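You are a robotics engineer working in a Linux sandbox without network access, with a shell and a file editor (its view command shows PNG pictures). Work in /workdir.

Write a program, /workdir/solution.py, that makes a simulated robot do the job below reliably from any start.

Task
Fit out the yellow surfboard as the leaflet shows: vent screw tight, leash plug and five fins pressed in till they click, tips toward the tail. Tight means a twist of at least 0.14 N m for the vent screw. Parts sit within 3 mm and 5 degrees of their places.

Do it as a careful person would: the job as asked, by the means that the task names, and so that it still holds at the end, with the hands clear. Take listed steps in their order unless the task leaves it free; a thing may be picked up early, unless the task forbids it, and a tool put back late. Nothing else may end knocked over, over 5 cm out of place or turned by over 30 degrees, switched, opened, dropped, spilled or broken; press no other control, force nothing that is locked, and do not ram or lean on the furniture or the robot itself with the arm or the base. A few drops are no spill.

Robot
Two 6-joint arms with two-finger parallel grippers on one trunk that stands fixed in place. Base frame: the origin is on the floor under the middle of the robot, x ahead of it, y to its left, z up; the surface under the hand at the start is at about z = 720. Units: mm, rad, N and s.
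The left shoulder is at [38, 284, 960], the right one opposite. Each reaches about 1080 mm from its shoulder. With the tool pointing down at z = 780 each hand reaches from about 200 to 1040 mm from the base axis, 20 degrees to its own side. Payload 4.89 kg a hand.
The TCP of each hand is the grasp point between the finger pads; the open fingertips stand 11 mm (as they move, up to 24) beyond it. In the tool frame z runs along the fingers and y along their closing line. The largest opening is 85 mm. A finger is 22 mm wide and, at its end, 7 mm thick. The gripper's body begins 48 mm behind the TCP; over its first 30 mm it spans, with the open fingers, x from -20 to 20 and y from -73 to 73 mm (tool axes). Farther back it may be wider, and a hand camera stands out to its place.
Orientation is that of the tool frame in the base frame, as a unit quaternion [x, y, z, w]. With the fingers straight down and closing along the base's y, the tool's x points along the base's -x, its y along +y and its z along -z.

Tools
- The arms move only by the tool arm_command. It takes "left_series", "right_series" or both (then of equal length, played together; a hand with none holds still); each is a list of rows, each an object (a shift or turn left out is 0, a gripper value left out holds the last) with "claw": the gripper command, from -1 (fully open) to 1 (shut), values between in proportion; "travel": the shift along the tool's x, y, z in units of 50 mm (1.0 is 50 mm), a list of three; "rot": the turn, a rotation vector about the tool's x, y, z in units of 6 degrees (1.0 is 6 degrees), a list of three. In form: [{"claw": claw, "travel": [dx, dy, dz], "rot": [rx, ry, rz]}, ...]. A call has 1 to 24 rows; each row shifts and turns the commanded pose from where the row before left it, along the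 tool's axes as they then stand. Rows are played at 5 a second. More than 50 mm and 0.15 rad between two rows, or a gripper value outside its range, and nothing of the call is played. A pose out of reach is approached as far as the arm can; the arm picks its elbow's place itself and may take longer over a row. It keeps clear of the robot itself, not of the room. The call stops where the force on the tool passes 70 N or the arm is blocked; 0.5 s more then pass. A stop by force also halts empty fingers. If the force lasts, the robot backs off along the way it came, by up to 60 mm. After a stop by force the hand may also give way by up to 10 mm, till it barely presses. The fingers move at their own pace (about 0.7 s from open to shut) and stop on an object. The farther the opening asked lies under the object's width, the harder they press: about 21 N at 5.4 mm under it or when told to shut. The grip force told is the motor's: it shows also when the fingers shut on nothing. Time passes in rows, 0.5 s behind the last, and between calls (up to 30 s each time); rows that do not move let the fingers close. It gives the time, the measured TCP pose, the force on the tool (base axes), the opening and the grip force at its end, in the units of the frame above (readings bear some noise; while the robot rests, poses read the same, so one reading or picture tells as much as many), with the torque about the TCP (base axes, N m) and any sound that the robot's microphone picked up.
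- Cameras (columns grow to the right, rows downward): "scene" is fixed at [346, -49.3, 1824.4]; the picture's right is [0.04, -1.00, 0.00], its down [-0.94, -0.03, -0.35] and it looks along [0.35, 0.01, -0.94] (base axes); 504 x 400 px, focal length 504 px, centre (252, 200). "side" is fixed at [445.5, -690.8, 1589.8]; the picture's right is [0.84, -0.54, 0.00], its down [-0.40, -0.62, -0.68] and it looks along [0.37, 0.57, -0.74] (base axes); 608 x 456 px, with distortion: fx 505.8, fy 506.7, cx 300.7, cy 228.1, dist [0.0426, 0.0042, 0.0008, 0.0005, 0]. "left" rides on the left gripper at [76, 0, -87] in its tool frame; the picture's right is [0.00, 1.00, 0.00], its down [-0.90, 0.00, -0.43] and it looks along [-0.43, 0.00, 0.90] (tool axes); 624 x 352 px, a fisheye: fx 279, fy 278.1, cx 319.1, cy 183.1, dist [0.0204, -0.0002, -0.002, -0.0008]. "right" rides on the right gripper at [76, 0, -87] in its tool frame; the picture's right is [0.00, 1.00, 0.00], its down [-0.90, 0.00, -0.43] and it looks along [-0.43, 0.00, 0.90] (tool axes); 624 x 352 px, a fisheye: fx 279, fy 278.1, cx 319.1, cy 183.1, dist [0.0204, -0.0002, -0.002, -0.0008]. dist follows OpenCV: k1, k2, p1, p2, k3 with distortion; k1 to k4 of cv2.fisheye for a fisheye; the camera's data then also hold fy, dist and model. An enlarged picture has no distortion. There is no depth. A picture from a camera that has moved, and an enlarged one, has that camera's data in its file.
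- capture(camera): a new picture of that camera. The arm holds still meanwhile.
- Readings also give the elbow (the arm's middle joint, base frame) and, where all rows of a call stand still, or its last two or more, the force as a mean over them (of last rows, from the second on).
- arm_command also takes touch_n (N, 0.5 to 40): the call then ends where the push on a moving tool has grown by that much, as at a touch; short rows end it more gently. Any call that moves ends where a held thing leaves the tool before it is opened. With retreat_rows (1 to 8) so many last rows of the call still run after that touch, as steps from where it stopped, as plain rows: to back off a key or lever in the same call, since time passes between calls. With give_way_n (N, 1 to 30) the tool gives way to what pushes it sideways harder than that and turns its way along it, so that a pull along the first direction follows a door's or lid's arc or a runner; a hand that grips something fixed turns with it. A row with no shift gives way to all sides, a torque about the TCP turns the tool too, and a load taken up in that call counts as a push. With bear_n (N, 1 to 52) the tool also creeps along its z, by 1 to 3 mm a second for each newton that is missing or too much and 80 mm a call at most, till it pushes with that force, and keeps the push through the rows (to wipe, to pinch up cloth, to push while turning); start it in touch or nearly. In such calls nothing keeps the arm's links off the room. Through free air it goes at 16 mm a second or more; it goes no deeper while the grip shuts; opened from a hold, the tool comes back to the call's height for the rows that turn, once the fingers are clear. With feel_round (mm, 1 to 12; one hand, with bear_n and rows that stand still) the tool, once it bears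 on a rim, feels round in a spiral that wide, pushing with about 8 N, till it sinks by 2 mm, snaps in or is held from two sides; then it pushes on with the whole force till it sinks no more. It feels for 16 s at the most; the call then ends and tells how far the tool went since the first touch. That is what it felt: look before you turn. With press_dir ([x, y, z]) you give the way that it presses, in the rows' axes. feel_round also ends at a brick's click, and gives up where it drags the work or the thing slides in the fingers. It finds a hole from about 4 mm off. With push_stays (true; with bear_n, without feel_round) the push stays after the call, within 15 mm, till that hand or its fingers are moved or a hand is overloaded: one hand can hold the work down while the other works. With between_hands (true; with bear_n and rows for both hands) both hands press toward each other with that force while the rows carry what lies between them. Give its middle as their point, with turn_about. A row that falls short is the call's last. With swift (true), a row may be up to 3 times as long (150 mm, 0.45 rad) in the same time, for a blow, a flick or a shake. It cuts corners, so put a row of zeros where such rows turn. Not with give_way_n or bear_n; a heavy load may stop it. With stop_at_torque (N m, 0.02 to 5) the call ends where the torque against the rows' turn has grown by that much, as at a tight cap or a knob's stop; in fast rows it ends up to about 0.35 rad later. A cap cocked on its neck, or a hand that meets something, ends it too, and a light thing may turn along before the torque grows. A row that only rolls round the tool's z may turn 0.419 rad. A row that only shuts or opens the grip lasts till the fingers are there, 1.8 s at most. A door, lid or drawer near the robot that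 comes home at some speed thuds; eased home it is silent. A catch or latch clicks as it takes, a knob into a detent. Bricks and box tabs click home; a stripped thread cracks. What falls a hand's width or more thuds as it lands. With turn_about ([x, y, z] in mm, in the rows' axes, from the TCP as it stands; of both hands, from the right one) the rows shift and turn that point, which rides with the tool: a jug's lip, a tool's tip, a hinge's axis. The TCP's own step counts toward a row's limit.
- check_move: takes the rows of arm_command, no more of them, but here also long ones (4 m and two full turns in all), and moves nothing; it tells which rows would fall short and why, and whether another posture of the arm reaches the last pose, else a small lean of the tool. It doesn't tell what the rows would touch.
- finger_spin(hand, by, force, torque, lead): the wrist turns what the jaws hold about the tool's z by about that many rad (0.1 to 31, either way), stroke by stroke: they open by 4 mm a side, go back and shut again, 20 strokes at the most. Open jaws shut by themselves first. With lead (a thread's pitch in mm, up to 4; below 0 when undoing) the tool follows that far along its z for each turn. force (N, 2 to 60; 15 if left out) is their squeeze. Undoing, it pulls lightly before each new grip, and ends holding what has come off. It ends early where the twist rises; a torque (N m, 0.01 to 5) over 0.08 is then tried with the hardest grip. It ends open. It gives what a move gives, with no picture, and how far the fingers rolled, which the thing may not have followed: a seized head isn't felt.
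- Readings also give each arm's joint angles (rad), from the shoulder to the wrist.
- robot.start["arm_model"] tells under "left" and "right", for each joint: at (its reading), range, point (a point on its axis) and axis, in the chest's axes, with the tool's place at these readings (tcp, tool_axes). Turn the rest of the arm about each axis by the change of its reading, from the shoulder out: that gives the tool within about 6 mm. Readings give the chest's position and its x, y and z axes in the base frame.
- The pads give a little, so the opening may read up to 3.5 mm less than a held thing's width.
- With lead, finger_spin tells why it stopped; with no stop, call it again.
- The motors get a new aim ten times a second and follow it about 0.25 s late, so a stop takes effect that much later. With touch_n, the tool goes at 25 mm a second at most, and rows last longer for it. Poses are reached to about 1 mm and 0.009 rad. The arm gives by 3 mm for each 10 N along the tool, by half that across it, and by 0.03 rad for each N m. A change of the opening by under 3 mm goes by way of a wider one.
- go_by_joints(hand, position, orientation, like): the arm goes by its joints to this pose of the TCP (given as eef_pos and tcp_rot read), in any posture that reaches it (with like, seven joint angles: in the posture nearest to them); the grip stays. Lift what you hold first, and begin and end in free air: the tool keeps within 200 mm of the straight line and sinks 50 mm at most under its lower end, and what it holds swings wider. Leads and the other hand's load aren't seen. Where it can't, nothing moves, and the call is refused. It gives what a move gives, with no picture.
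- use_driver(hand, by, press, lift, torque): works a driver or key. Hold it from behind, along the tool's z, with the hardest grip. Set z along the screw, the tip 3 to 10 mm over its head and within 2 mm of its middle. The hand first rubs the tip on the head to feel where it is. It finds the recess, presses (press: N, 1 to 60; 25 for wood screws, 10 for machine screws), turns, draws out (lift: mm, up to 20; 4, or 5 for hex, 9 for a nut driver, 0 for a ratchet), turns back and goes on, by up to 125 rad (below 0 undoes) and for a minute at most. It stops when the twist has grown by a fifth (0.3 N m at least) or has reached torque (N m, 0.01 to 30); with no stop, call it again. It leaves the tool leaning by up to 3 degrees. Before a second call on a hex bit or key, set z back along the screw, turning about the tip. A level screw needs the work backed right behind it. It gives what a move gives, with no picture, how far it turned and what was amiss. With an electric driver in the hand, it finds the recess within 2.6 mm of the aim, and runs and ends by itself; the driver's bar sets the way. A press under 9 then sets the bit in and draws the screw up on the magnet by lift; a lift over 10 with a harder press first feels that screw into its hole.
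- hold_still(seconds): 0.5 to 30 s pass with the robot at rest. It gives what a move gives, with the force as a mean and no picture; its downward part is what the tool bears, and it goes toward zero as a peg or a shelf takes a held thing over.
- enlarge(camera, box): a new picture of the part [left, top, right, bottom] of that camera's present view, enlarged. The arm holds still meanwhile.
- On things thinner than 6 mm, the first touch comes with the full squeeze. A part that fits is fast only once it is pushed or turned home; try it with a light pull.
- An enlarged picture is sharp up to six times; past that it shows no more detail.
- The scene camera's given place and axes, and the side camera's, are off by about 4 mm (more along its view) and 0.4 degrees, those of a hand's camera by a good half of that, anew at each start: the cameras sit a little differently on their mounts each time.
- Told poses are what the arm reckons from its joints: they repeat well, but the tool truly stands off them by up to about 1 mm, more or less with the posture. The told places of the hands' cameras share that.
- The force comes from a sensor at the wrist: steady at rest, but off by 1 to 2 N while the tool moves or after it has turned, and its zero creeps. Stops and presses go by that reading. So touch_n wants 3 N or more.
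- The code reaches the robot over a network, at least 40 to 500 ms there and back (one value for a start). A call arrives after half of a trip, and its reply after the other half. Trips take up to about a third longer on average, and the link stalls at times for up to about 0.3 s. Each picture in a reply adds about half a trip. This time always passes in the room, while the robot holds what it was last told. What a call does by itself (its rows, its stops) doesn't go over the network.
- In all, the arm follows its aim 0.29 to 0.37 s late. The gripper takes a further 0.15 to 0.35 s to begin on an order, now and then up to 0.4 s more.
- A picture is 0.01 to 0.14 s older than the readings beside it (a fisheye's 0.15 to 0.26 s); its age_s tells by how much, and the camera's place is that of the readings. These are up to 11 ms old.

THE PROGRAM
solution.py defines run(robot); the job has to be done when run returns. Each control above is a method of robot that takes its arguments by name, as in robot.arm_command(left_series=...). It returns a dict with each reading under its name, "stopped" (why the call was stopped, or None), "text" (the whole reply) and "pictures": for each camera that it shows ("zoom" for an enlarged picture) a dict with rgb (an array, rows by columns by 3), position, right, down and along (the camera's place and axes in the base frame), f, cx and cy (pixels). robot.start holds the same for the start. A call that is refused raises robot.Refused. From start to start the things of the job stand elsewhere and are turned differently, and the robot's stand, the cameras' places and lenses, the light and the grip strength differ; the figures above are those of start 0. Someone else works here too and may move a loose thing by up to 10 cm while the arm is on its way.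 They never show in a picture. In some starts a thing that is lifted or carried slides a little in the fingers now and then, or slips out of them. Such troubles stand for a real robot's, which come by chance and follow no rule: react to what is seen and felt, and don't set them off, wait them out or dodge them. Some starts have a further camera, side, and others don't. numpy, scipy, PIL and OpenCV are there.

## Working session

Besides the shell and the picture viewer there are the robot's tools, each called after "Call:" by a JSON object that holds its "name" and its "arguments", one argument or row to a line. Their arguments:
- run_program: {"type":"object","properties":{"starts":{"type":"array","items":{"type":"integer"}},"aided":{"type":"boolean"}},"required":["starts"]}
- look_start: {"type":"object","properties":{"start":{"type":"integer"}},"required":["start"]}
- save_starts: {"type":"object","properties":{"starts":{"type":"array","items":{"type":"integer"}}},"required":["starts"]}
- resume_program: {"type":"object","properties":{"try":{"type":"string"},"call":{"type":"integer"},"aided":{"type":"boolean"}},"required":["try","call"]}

Start 0 reads:
time: 0.0
left_eef_pos: [656.1, 187.1, 1033.0]
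left_tcp_rot: [0.0, 1.0, 0.0, 0.0]
left_contact_force: [0.0, 0.0, 0.0]
left_ft_torque: [0.0, 0.0, 0.0]
left_finger_gap: 85.1
left_grasp_force: 0.1
left_joint angles: [0.161, 0.344, 0.0, 1.447, 1.791, 1.571, 0.162]
left_elbow: [200.2, 390.1, 1359.9]
right_eef_pos: [537.6, -350.9, 1029.6]
right_tcp_rot: [0.0, 1.0, -0.001, -0.001]
right_contact_force: [0.0, 0.0, 0.0]
right_ft_torque: [0.0, 0.0, 0.0]
right_finger_gap: 85.1
right_grasp_force: 0.1
right_joint angles: [-0.138, -0.028, 0.0, 1.89, 1.862, 1.573, -0.138]
right_elbow: [50.0, -411.0, 1385.0]
chest position: [-0.1, 0.1, 959.9]
chest axes: [[1.0, 0.0, 0.0], [0.0, 1.0, 0.0], [0.0, 0.0, 1.0]]
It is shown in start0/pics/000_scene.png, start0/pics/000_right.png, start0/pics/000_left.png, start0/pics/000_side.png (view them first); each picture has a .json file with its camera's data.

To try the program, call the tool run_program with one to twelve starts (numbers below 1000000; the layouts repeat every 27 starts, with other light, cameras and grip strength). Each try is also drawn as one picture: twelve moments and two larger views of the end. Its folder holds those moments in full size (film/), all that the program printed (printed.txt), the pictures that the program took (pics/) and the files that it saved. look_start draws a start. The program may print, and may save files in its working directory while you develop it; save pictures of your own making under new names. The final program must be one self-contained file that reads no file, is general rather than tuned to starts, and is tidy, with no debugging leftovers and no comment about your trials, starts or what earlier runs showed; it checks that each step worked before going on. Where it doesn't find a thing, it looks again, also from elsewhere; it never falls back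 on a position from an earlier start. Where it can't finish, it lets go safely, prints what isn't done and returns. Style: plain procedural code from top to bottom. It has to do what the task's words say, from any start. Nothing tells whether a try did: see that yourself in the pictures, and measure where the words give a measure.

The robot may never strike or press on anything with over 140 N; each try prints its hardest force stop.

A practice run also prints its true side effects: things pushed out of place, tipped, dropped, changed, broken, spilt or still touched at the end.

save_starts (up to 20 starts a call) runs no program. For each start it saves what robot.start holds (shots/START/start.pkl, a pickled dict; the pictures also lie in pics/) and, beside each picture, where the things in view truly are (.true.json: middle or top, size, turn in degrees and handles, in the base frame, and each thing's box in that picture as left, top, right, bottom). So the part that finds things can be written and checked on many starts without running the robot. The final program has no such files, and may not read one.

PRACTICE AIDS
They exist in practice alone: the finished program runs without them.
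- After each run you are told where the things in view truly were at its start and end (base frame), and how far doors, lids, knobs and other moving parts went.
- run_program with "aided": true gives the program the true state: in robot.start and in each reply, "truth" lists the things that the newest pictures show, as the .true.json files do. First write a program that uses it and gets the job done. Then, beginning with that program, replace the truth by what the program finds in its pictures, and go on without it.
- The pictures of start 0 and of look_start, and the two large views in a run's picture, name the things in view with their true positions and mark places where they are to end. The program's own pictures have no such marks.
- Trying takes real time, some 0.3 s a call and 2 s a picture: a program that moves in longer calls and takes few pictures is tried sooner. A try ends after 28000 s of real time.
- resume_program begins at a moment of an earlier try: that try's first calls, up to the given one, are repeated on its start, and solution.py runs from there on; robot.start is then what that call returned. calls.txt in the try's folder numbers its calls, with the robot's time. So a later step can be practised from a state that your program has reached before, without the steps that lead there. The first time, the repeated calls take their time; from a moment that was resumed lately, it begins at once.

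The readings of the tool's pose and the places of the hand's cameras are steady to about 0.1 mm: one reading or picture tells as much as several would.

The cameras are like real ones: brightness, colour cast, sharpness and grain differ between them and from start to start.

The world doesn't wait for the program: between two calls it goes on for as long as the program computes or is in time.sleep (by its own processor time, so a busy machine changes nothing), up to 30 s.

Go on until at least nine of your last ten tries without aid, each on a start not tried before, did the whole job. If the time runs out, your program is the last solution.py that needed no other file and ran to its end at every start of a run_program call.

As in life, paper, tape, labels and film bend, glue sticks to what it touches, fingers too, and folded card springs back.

```bash
cd /workdir; ls -laR . | head -50; cat start0/pics/*.json; nproc; free -g; python3 -c "import cv2, scipy, numpy; print(cv2.__version__, scipy.__version__, numpy.__version__)"
```

```text
.:
total 16
drwxr-xr-x  4 agent agent 4096 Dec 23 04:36 .
drwxr-xr-x 22 root  root  4096 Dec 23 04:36 ..
drwxr-xr-x  2 agent agent 4096 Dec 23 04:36 pics
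drwxr-xr-x  3 agent agent 4096 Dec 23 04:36 start0

./pics:
total 8
drwxr-xr-x 2 agent agent 4096 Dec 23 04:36 .
drwxr-xr-x 4 agent agent 4096 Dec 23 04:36 ..

./start0:
total 12
drwxr-xr-x 3 agent agent 4096 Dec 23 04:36 .
drwxr-xr-x 4 agent agent 4096 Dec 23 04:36 ..
drwxr-xr-x 2 agent agent 4096 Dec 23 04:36 pics

./start0/pics:
total 1280
drwxr-xr-x 2 agent agent   4096 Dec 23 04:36 .
drwxr-xr-x 3 agent agent   4096 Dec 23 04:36 ..
-rw-r--r-- 1 agent agent    267 Jan  1  1970 000_left.json
-rw-r--r-- 1 agent agent 265207 Jan  1  1970 000_left.png
-rw-r--r-- 1 agent agent    273 Jan  1  1970 000_right.json
-rw-r--r-- 1 agent agent 311571 Jan  1  1970 000_right.png
-rw-r--r-- 1 agent agent    196 Jan  1  1970 000_scene.json
-rw-r--r-- 1 agent agent 288517 Jan  1  1970 000_scene.png
-rw-r--r-- 1 agent agent    274 Jan  1  1970 000_side.json
-rw-r--r-- 1 agent agent 411914 Jan  1  1970 000_side.png
{"position": [580.0, 186.9, 1120.3], "right": [-0.0013, 1.0, 0.0], "down": [0.9035, 0.0011, 0.4286], "along": [0.4286, 0.0006, -0.9035], "f": 279.0, "cx": 319.1, "cy": 183.1, "fy": 278.1, "dist": [0.0204, -0.0002, -0.002, -0.0008], "model": "fisheye", "age_s": 0.153}{"position": [461.8, -350.5, 1116.8], "right": [-0.0016, 1.0, -0.0011], "down": [0.9039, 0.0019, 0.4278], "along": [0.4278, -0.0003, -0.9039], "f": 279.0, "cx": 319.1, "cy": 183.1, "fy": 278.1, "dist": [0.0204, -0.0002, -0.002, -0.0008], "model": "fisheye", "age_s": 0.246}{"position": [346.0, -49.3, 1824.4], "right": [0.0369, -0.9993, 0.0], "down": [-0.9369, -0.0346, -0.3479], "along": [0.3477, 0.0128, -0.9375], "f": 503.6, "cx": 252.0, "cy": 200.0, "age_s": 0.049}{"position": [445.5, -690.8, 1589.8], "right": [0.8412, -0.5408, 0.0], "down": [-0.3977, -0.6186, -0.6776], "along": [0.3664, 0.5699, -0.7355], "f": 505.8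, "cx": 300.7, "cy": 228.1, "fy": 506.7, "dist": [0.0426, 0.0042, 0.0008, 0.0005, 0], "model": "radial", "age_s": 0.025}2
               total        used        free      shared  buff/cache   available
Mem:               3           0           3           0           0           3
Swap:              0           0           0
4.12.0 1.16.1 2.3.5
```

View /workdir/start0/pics/000_scene.png

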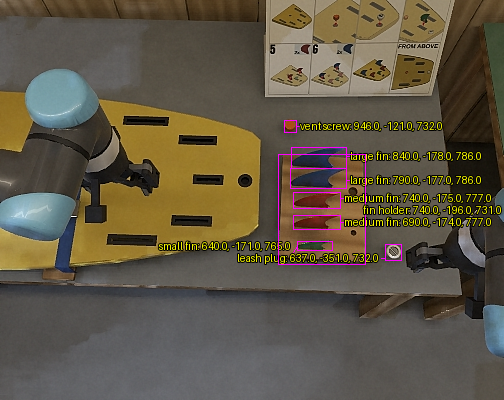

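View /workdir/start0/pics/000_side.png

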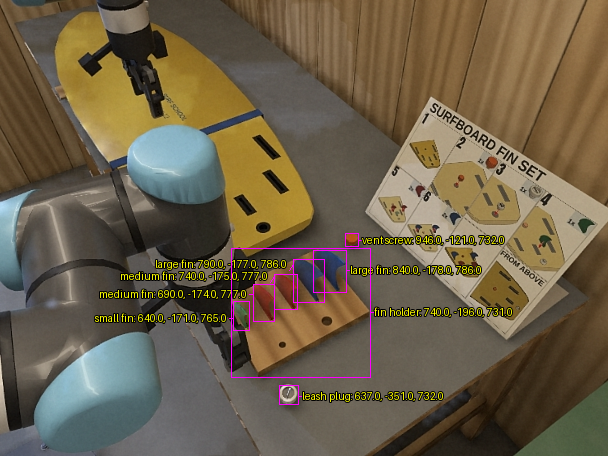

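View /workdir/start0/pics/000_left.png

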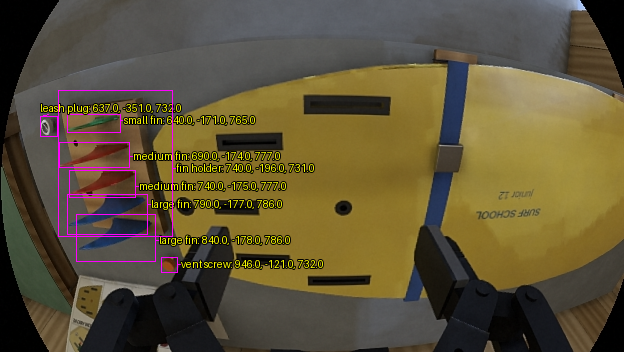

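View /workdir/start0/pics/000_right.png

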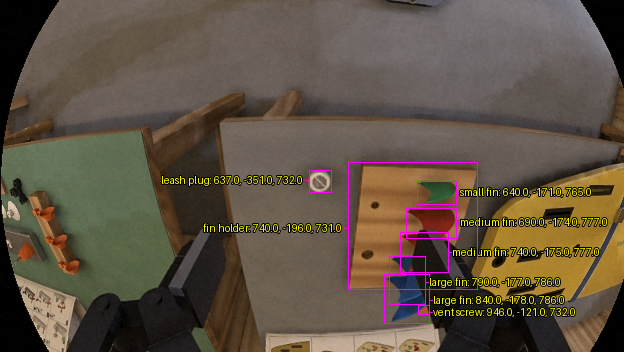

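Call:
{"name": "save_starts", "arguments": {
  "starts": [0,1,2,3,4,5,6,7,8,9,10,11,12,13,14,15,16,17,18,19]
}}

```text
shots/0: start.pkl, pics/000_scene.true.json, pics/000_right.true.json, pics/000_left.true.json, pics/000_side.true.json
shots/1: start.pkl, pics/000_scene.true.json, pics/000_right.true.json, pics/000_left.true.json, pics/000_side.true.json
shots/2: start.pkl, pics/000_scene.true.json, pics/000_right.true.json, pics/000_left.true.json, pics/000_side.true.json
shots/3: start.pkl, pics/000_scene.true.json, pics/000_right.true.json, pics/000_left.true.json, pics/000_side.true.json
shots/4: start.pkl, pics/000_scene.true.json, pics/000_right.true.json, pics/000_left.true.json, pics/000_side.true.json
shots/5: start.pkl, pics/000_scene.true.json, pics/000_right.true.json, pics/000_left.true.json, pics/000_side.true.json
shots/6: start.pkl, pics/000_scene.true.json, pics/000_right.true.json, pics/000_left.true.json, pics/000_side.true.json
shots/7: start.pkl, pics/000_scene.true.json, pics/000_right.true.json, pics/000_left.true.json, pics/000_side.true.json
shots/8: start.pkl, pics/000_scene.true.json, pics/000_right.true.json, pics/000_left.true.json, pics/000_side.true.json
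shots/9: start.pkl, pics/000_scene.true.json, pics/000_right.true.json, pics/000_left.true.json, pics/000_side.true.json
shots/10: start.pkl, pics/000_scene.true.json, pics/000_right.true.json, pics/000_left.true.json, pics/000_side.true.json
shots/11: start.pkl, pics/000_scene.true.json, pics/000_right.true.json, pics/000_left.true.json, pics/000_side.true.json
shots/12: start.pkl, pics/000_scene.true.json, pics/000_right.true.json, pics/000_left.true.json, pics/000_side.true.json
shots/13: start.pkl, pics/000_scene.true.json, pics/000_right.true.json, pics/000_left.true.json, pics/000_side.true.json
shots/14: start.pkl, pics/000_scene.true.json, pics/000_right.true.json, pics/000_left.true.json, pics/000_side.true.json
shots/15: start.pkl, pics/000_scene.true.json, pics/000_right.true.json, pics/000_left.true.json, pics/000_side.true.json
shots/16: start.pkl, pics/000_scene.true.json, pics/000_right.true.json, pics/000_left.true.json, pics/000_side.true.json
shots/17: start.pkl, pics/000_scene.true.json, pics/000_right.true.json, pics/000_left.true.json, pics/000_side.true.json
shots/18: start.pkl, pics/000_scene.true.json, pics/000_right.true.json, pics/000_left.true.json, pics/000_side.true.json
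shots/19: start.pkl, pics/000_scene.true.json, pics/000_right.true.json, pics/000_left.true.json, pics/000_side.true.json
```

Call:
{"name": "save_starts", "arguments": {
  "starts": [20,21,22,23,24,25,26,27,28,29,30,31,32,33,34,35,36,37,38,39]
}}

```text
shots/20: start.pkl, pics/000_scene.true.json, pics/000_right.true.json, pics/000_left.true.json, pics/000_side.true.json
shots/21: start.pkl, pics/000_scene.true.json, pics/000_right.true.json, pics/000_left.true.json, pics/000_side.true.json
shots/22: start.pkl, pics/000_scene.true.json, pics/000_right.true.json, pics/000_left.true.json, pics/000_side.true.json
shots/23: start.pkl, pics/000_scene.true.json, pics/000_right.true.json, pics/000_left.true.json, pics/000_side.true.json
shots/24: start.pkl, pics/000_scene.true.json, pics/000_right.true.json, pics/000_left.true.json, pics/000_side.true.json
shots/25: start.pkl, pics/000_scene.true.json, pics/000_right.true.json, pics/000_left.true.json, pics/000_side.true.json
shots/26: start.pkl, pics/000_scene.true.json, pics/000_right.true.json, pics/000_left.true.json, pics/000_side.true.json
shots/27: start.pkl, pics/000_scene.true.json, pics/000_right.true.json, pics/000_left.true.json, pics/000_side.true.json
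shots/28: start.pkl, pics/000_scene.true.json, pics/000_right.true.json, pics/000_left.true.json, pics/000_side.true.json
shots/29: start.pkl, pics/000_scene.true.json, pics/000_right.true.json, pics/000_left.true.json, pics/000_side.true.json
shots/30: start.pkl, pics/000_scene.true.json, pics/000_right.true.json, pics/000_left.true.json, pics/000_side.true.json
shots/31: start.pkl, pics/000_scene.true.json, pics/000_right.true.json, pics/000_left.true.json, pics/000_side.true.json
shots/32: start.pkl, pics/000_scene.true.json, pics/000_right.true.json, pics/000_left.true.json, pics/000_side.true.json
shots/33: start.pkl, pics/000_scene.true.json, pics/000_right.true.json, pics/000_left.true.json, pics/000_side.true.json
shots/34: start.pkl, pics/000_scene.true.json, pics/000_right.true.json, pics/000_left.true.json, pics/000_side.true.json
shots/35: start.pkl, pics/000_scene.true.json, pics/000_right.true.json, pics/000_left.true.json, pics/000_side.true.json
shots/36: start.pkl, pics/000_scene.true.json, pics/000_right.true.json, pics/000_left.true.json, pics/000_side.true.json
shots/37: start.pkl, pics/000_scene.true.json, pics/000_right.true.json, pics/000_left.true.json, pics/000_side.true.json
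shots/38: start.pkl, pics/000_scene.true.json, pics/000_right.true.json, pics/000_left.true.json, pics/000_side.true.json
shots/39: start.pkl, pics/000_scene.true.json, pics/000_right.true.json, pics/000_left.true.json, pics/000_side.true.json
```

```bash
cd /workdir; ls -R shots/0; for f in shots/0/pics/*.true.json; do echo $f; cat $f; echo; done; python3 -c "
import pickle
d=pickle.load(open('shots/0/start.pkl','rb'))
for k,v in d.items():
    if k=='pictures':
        for c,p in v.items():
            print(c,{a:(b if a!='rgb' else b.shape) for a,b in p.items()})
    else: print(k,repr(v))
"
```

```text
shots/0:
pics
start.pkl

shots/0/pics:
000_left.json
000_left.png
000_left.true.json
000_right.json
000_right.png
000_right.true.json
000_scene.json
000_scene.png
000_scene.true.json
000_side.json
000_side.png
000_side.true.json
shots/0/pics/000_left.true.json
{"time_s": 0.0, "things": [{"name": "large fin", "centre": [840.0, -178.0, 786.0], "size": [112.0, 7.0, 116.0], "yaw": -92.0, "tilt": 0, "foot_top_z": [728.0, 844.0], "box": [76, 214, 155, 261]}, {"name": "large fin", "centre": [790.0, -177.0, 786.0], "size": [112.0, 7.0, 116.0], "yaw": -92.0, "tilt": 0, "foot_top_z": [728.0, 844.0], "box": [67, 194, 147, 234]}, {"name": "medium fin", "centre": [740.0, -175.0, 777.0], "size": [92.0, 7.0, 99.0], "yaw": -92.0, "tilt": 0, "foot_top_z": [728.0, 827.0], "box": [69, 170, 135, 197]}, {"name": "medium fin", "centre": [690.0, -174.0, 777.0], "size": [92.0, 7.0, 99.0], "yaw": -92.0, "tilt": 0, "foot_top_z": [728.0, 827.0], "box": [59, 142, 129, 167]}, {"name": "small fin", "centre": [640.0, -171.0, 765.0], "size": [70.0, 7.0, 74.0], "yaw": -92.0, "tilt": 0, "foot_top_z": [728.0, 802.0], "box": [67, 114, 120, 132]}, {"name": "leash plug", "centre": [637.0, -351.0, 732.0],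 "size": [32.0, 32.0, 25.0], "yaw": -138.0, "tilt": 0, "foot_top_z": [720.0, 745.0], "box": [40, 116, 57, 136]}, {"name": "vent screw", "centre": [946.0, -121.0, 732.0], "size": [28.0, 27.0, 25.0], "yaw": 180.0, "tilt": 0, "foot_top_z": [720.0, 745.0], "box": [161, 257, 177, 272]}, {"name": "fin holder", "centre": [740.0, -196.0, 731.0], "size": [190.0, 250.0, 22.0], "yaw": -92.0, "tilt": 0, "foot_top_z": [720.0, 742.0], "box": [58, 90, 172, 236]}]}
shots/0/pics/000_right.true.json
{"time_s": 0.0, "things": [{"name": "large fin", "centre": [840.0, -178.0, 786.0], "size": [112.0, 7.0, 116.0], "yaw": -92.0, "tilt": 0, "foot_top_z": [728.0, 844.0], "box": [384, 274, 429, 323]}, {"name": "large fin", "centre": [790.0, -177.0, 786.0], "size": [112.0, 7.0, 116.0], "yaw": -92.0, "tilt": 0, "foot_top_z": [728.0, 844.0], "box": [389, 256, 425, 304]}, {"name": "medium fin", "centre": [740.0, -175.0, 777.0], "size": [92.0, 7.0, 99.0], "yaw": -92.0, "tilt": 0, "foot_top_z": [728.0, 827.0], "box": [400, 232, 448, 272]}, {"name": "medium fin", "centre": [690.0, -174.0, 777.0], "size": [92.0, 7.0, 99.0], "yaw": -92.0, "tilt": 0, "foot_top_z": [728.0, 827.0], "box": [406, 208, 456, 238]}, {"name": "small fin", "centre": [640.0, -171.0, 765.0], "size": [70.0, 7.0, 74.0], "yaw": -92.0, "tilt": 0, "foot_top_z": [728.0, 802.0], "box": [417, 181, 456, 204]}, {"name": "leash plug", "centre": [637.0, -351.0, 732.0], "size": [32.0, 32.0, 25.0], "yaw": -138.0, "tilt": 0, "foot_top_z": [720.0, 745.0], "box": [309, 170, 331, 192]}, {"name": "vent screw", "centre": [946.0, -121.0, 732.0], "size": [28.0, 27.0, 25.0], "yaw": 180.0, "tilt": 0, "foot_top_z": [720.0, 745.0], "box": [418, 305, 429, 314]}, {"name": "fin holder", "centre": [740.0, -196.0, 731.0], "size": [190.0, 250.0, 22.0], "yaw": -92.0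, "tilt": 0, "foot_top_z": [720.0, 742.0], "box": [348, 162, 477, 289]}]}
shots/0/pics/000_scene.true.json
{"time_s": 0.0, "things": [{"name": "large fin", "centre": [840.0, -178.0, 786.0], "size": [112.0, 7.0, 116.0], "yaw": -92.0, "tilt": 0, "foot_top_z": [728.0, 844.0], "box": [291, 147, 346, 168]}, {"name": "large fin", "centre": [790.0, -177.0, 786.0], "size": [112.0, 7.0, 116.0], "yaw": -92.0, "tilt": 0, "foot_top_z": [728.0, 844.0], "box": [290, 168, 346, 188]}, {"name": "medium fin", "centre": [740.0, -175.0, 777.0], "size": [92.0, 7.0, 99.0], "yaw": -92.0, "tilt": 0, "foot_top_z": [728.0, 827.0], "box": [293, 192, 340, 208]}, {"name": "medium fin", "centre": [690.0, -174.0, 777.0], "size": [92.0, 7.0, 99.0], "yaw": -92.0, "tilt": 0, "foot_top_z": [728.0, 827.0], "box": [293, 215, 340, 229]}, {"name": "small fin", "centre": [640.0, -171.0, 765.0], "size": [70.0, 7.0, 74.0], "yaw": -92.0, "tilt": 0, "foot_top_z": [728.0, 802.0], "box": [297, 241, 332, 250]}, {"name": "leash plug", "centre": [637.0, -351.0, 732.0], "size": [32.0, 32.0, 25.0], "yaw": -138.0, "tilt": 0, "foot_top_z": [720.0, 745.0], "box": [385, 244, 401, 260]}, {"name": "vent screw", "centre": [946.0, -121.0, 732.0], "size": [28.0, 27.0, 25.0], "yaw": 180.0, "tilt": 0, "foot_top_z": [720.0, 745.0], "box": [284, 120, 296, 132]}, {"name": "fin holder", "centre": [740.0, -196.0, 731.0], "size": [190.0, 250.0, 22.0], "yaw": -92.0, "tilt": 0, "foot_top_z": [720.0, 742.0], "box": [278, 154, 365, 264]}]}
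shots/0/pics/000_side.true.json
{"time_s": 0.0, "things": [{"name": "large fin", "centre": [840.0, -178.0, 786.0], "size": [112.0, 7.0, 116.0], "yaw": -92.0, "tilt": 0, "foot_top_z": [728.0, 844.0], "box": [313, 250, 346, 292]}, {"name": "large fin", "centre": [790.0, -177.0, 786.0], "size": [112.0, 7.0, 116.0], "yaw": -92.0, "tilt": 0, "foot_top_z": [728.0, 844.0], "box": [293, 259, 324, 302]}, {"name": "medium fin", "centre": [740.0, -175.0, 777.0], "size": [92.0, 7.0, 99.0], "yaw": -92.0, "tilt": 0, "foot_top_z": [728.0, 827.0], "box": [274, 274, 297, 309]}, {"name": "medium fin", "centre": [690.0, -174.0, 777.0], "size": [92.0, 7.0, 99.0], "yaw": -92.0, "tilt": 0, "foot_top_z": [728.0, 827.0], "box": [253, 284, 274, 321]}, {"name": "small fin", "centre": [640.0, -171.0, 765.0], "size": [70.0, 7.0, 74.0], "yaw": -92.0, "tilt": 0, "foot_top_z": [728.0, 802.0], "box": [233, 301, 249, 330]}, {"name": "leash plug", "centre": [637.0, -351.0, 732.0], "size": [32.0, 32.0, 25.0], "yaw": -138.0, "tilt": 0, "foot_top_z": [720.0, 745.0], "box": [279, 385, 298, 404]}, {"name": "vent screw", "centre": [946.0, -121.0, 732.0], "size": [28.0, 27.0, 25.0], "yaw": 180.0, "tilt": 0, "foot_top_z": [720.0, 745.0], "box": [345, 233, 358, 246]}, {"name": "fin holder", "centre": [740.0, -196.0, 731.0], "size": [190.0, 250.0, 22.0], "yaw": -92.0, "tilt": 0, "foot_top_z": [720.0, 742.0], "box": [231, 248, 370, 377]}]}
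stopped None
text 'time: 0.0\nleft_eef_pos: [656.1, 187.1, 1033.0]\nleft_tcp_rot: [0.0, 1.0, 0.0, 0.0]\nleft_contact_force: [0.0, 0.0, 0.0]\nleft_ft_torque: [0.0, 0.0, 0.0]\nleft_finger_gap: 85.1\nleft_grasp_force: 0.1\nleft_joint angles: [0.161, 0.344, 0.0, 1.447, 1.791, 1.571, 0.162]\nleft_elbow: [200.2, 390.1, 1359.9]\nright_eef_pos: [537.6, -350.9, 1029.6]\nright_tcp_rot: [0.0, 1.0, -0.001, -0.001]\nright_contact_force: [0.0, 0.0, 0.0]\nright_ft_torque: [0.0, 0.0, 0.0]\nright_finger_gap: 85.1\nright_grasp_force: 0.1\nright_joint angles: [-0.138, -0.028, 0.0, 1.89, 1.862, 1.573, -0.138]\nright_elbow: [50.0, -411.0, 1385.0]\nchest position: [-0.1, 0.1, 959.9]\nchest axes: [[1.0, 0.0, 0.0], [0.0, 1.0, 0.0], [0.0, 0.0, 1.0]]'
time 0.0
left_eef_pos [656.1, 187.1, 1033.0]
left_tcp_rot [0.0, 1.0, 0.0, 0.0]
left_contact_force [0.0, 0.0, 0.0]
left_ft_torque [0.0, 0.0, 0.0]
left_finger_gap 85.1
left_grasp_force 0.1
left_joint angles [0.161, 0.344, 0.0, 1.447, 1.791, 1.571, 0.162]
left_elbow [200.2, 390.1, 1359.9]
right_eef_pos [537.6, -350.9, 1029.6]
right_tcp_rot [0.0, 1.0, -0.001, -0.001]
right_contact_force [0.0, 0.0, 0.0]
right_ft_torque [0.0, 0.0, 0.0]
right_finger_gap 85.1
right_grasp_force 0.1
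right_joint angles [-0.138, -0.028, 0.0, 1.89, 1.862, 1.573, -0.138]
right_elbow [50.0, -411.0, 1385.0]
chest position [-0.1, 0.1, 959.9]
chest axes [[1.0, 0.0, 0.0], [0.0, 1.0, 0.0], [0.0, 0.0, 1.0]]
scene {'position': array([ 346. ,  -49.3, 1824.4]), 'right': array([ 0.0369, -0.9993,  0.    ]), 'down': array([-0.9369, -0.0346, -0.3479]), 'along': array([ 0.3477,  0.0128, -0.9375]), 'f': 503.6, 'cx': 252.0, 'cy': 200.0, 'age_s': 0.049, 'rgb': (400, 504, 3)}
right {'position': array([ 461.8, -350.5, 1116.8]), 'right': array([-0.0016,  1.    , -0.0011]), 'down': array([0.9039, 0.0019, 0.4278]), 'along': array([ 4.278e-01, -3.000e-04, -9.039e-01]), 'f': 279.0, 'cx': 319.1, 'cy': 183.1, 'fy': 278.1, 'dist': array([ 0.0204, -0.0002, -0.002 , -0.0008]), 'model': 'fisheye', 'age_s': 0.246, 'rgb': (352, 624, 3)}
left {'position': array([ 580. ,  186.9, 1120.3]), 'right': array([-0.0013,  1.    ,  0.    ]), 'down': array([0.9035, 0.0011, 0.4286]), 'along': array([ 4.286e-01,  6.000e-04, -9.035e-01]), 'f': 279.0, 'cx': 319.1, 'cy': 183.1, 'fy': 278.1, 'dist': array([ 0.0204, -0.0002, -0.002 , -0.0008]), 'model': 'fisheye', 'age_s': 0.153, 'rgb': (352, 624, 3)}
side {'position': array([ 445.5, -690.8, 1589.8]), 'right': array([ 0.8412, -0.5408,  0.    ]), 'down': array([-0.3977, -0.6186, -0.6776]), 'along': array([ 0.3664,  0.5699, -0.7355]), 'f': 505.8, 'cx': 300.7, 'cy': 228.1, 'fy': 506.7, 'dist': array([0.0426, 0.0042, 0.0008, 0.0005, 0.    ]), 'model': 'radial', 'age_s': 0.025, 'rgb': (456, 608, 3)}
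arm_model {'left': {'at': [0.16127, 0.34383, 0.0, 1.44618, 1.78984, 1.57062, 0.16144], 'range': [[-2.96706, 2.96706], [-1.65806, 1.95477], [0.0, 0.0], [0.03491, 2.86234], [-1.15192, 4.76475], [-2.96706, 2.96706], [-3.05433, 3.05433]], 'point': [[60.0, 420.0, 0.0], [37.8, 283.8, 0.0], [37.8, 283.8, 0.0], [200.3, 390.1, 400.1], [577.9, 328.6, 314.9], [557.5, 203.3, 314.9], [656.2, 187.2, 214.9]], 'axis': [[0.0, 0.0, -1.0], [0.1607, 0.987, 0.0], [0.0, 0.0, 0.0], [0.1607, 0.987, 0.0], [-0.1607, -0.987, 0.0], [0.987, -0.1607, 0.0], [0.0, 0.0001, 1.0]], 'slides': [False, False, False, False, False, False, False], 'tcp': [656.2, 187.2, 72.9], 'tool_axes': [[-1.0, -0.0002, 0.0], [-0.0002, 1.0, -0.0001], [0.0, -0.0001, -1.0]]}, 'right': {'at': [-0.13718, -0.02723, 0.0, 1.89037, 1.86244, 1.57219, -0.13806], 'range': [[-2.96706, 2.96706], [-1.65806, 1.95477], [0.0, 0.0], [0.03491, 2.86234], [-1.15192, 4.76475], [-2.96706, 2.96706], [-3.05433, 3.05433]], 'point': [[60.0, -420.0, 0.0], [78.9, -283.3, 0.0], [78.9, -283.3, 0.0], [49.5, -411.5, 424.8], [421.4, -462.8, 311.9], [438.7, -337.0, 311.9], [537.7, -350.8, 211.8]], 'axis': [[0.0, 0.0, 1.0], [0.1368, 0.9906, 0.0], [0.0, 0.0, 0.0], [0.1368, 0.9906, 0.0], [-0.1368, -0.9906, 0.0], [-0.9906, 0.1368, 0.0008], [-0.001, -0.0013, -1.0]], 'slides': [False, False, False, False, False, False, False], 'tcp': [537.6, -351.0, 69.8], 'tool_axes': [[-1.0, -0.0008, 0.001], [-0.0008, 1.0, -0.0013], [-0.001, -0.0013, -1.0]]}}
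```

```bash
cd /workdir; mkdir -p dev; cat > dev/mont.py <<'E'
import sys, cv2, numpy as np
def mont(ims, cols, labels=None):
    h=max(i.shape[0] for i in ims); w=max(i.shape[1] for i in ims)
    rows=(len(ims)+cols-1)//cols
    M=np.zeros((rows*h,cols*w,3),np.uint8)
    for k,i in enumerate(ims):
        r,c=divmod(k,cols)
        M[r*h:r*h+i.shape[0],c*w:c*w+i.shape[1]]=i
        if labels: cv2.putText(M,str(labels[k]),(c*w+4,r*h+18),0,0.6,(255,255,255),2)
    return M
if __name__=='__main__':
    out=sys.argv[1]; cols=int(sys.argv[2]); sc=float(sys.argv[3]); fs=sys.argv[4:]
    ims=[cv2.resize(cv2.imread(f),None,fx=sc,fy=sc,interpolation=cv2.INTER_AREA if sc<1 else cv2.INTER_CUBIC) for f in fs]
    cv2.imwrite(out,mont(ims,cols,[f.replace('pics/','').replace('.png','')[-22:] for f in fs]))
E
python3 dev/mont.py dev/m1.png 3 1 $(for i in 0 1 2 3 4 5 6 7 8; do echo shots/$i/pics/000_scene.png; done)
python3 dev/mont.py dev/m2.png 3 1 $(for i in $(seq 9 17); do echo shots/$i/pics/000_scene.png; done)
python3 dev/mont.py dev/m3.png 3 1 $(for i in $(seq 18 26); do echo shots/$i/pics/000_scene.png; done)
```

```text
(no output)
```

View /workdir/dev/m1.png

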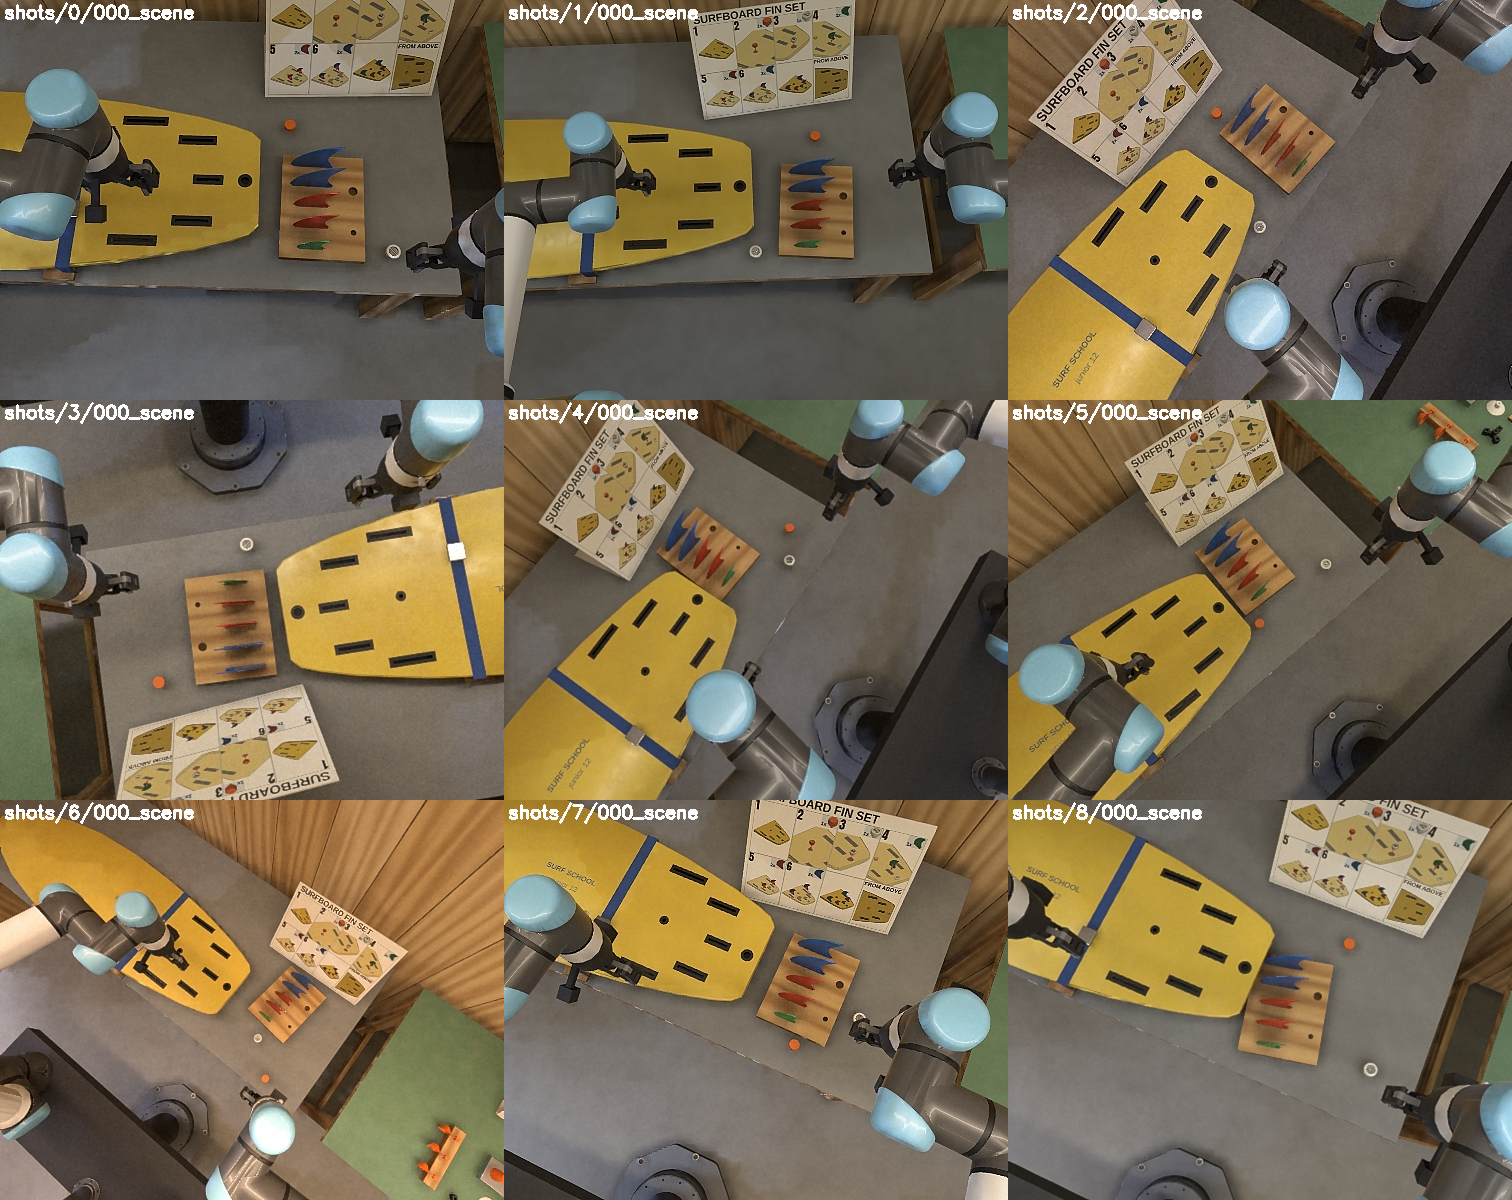

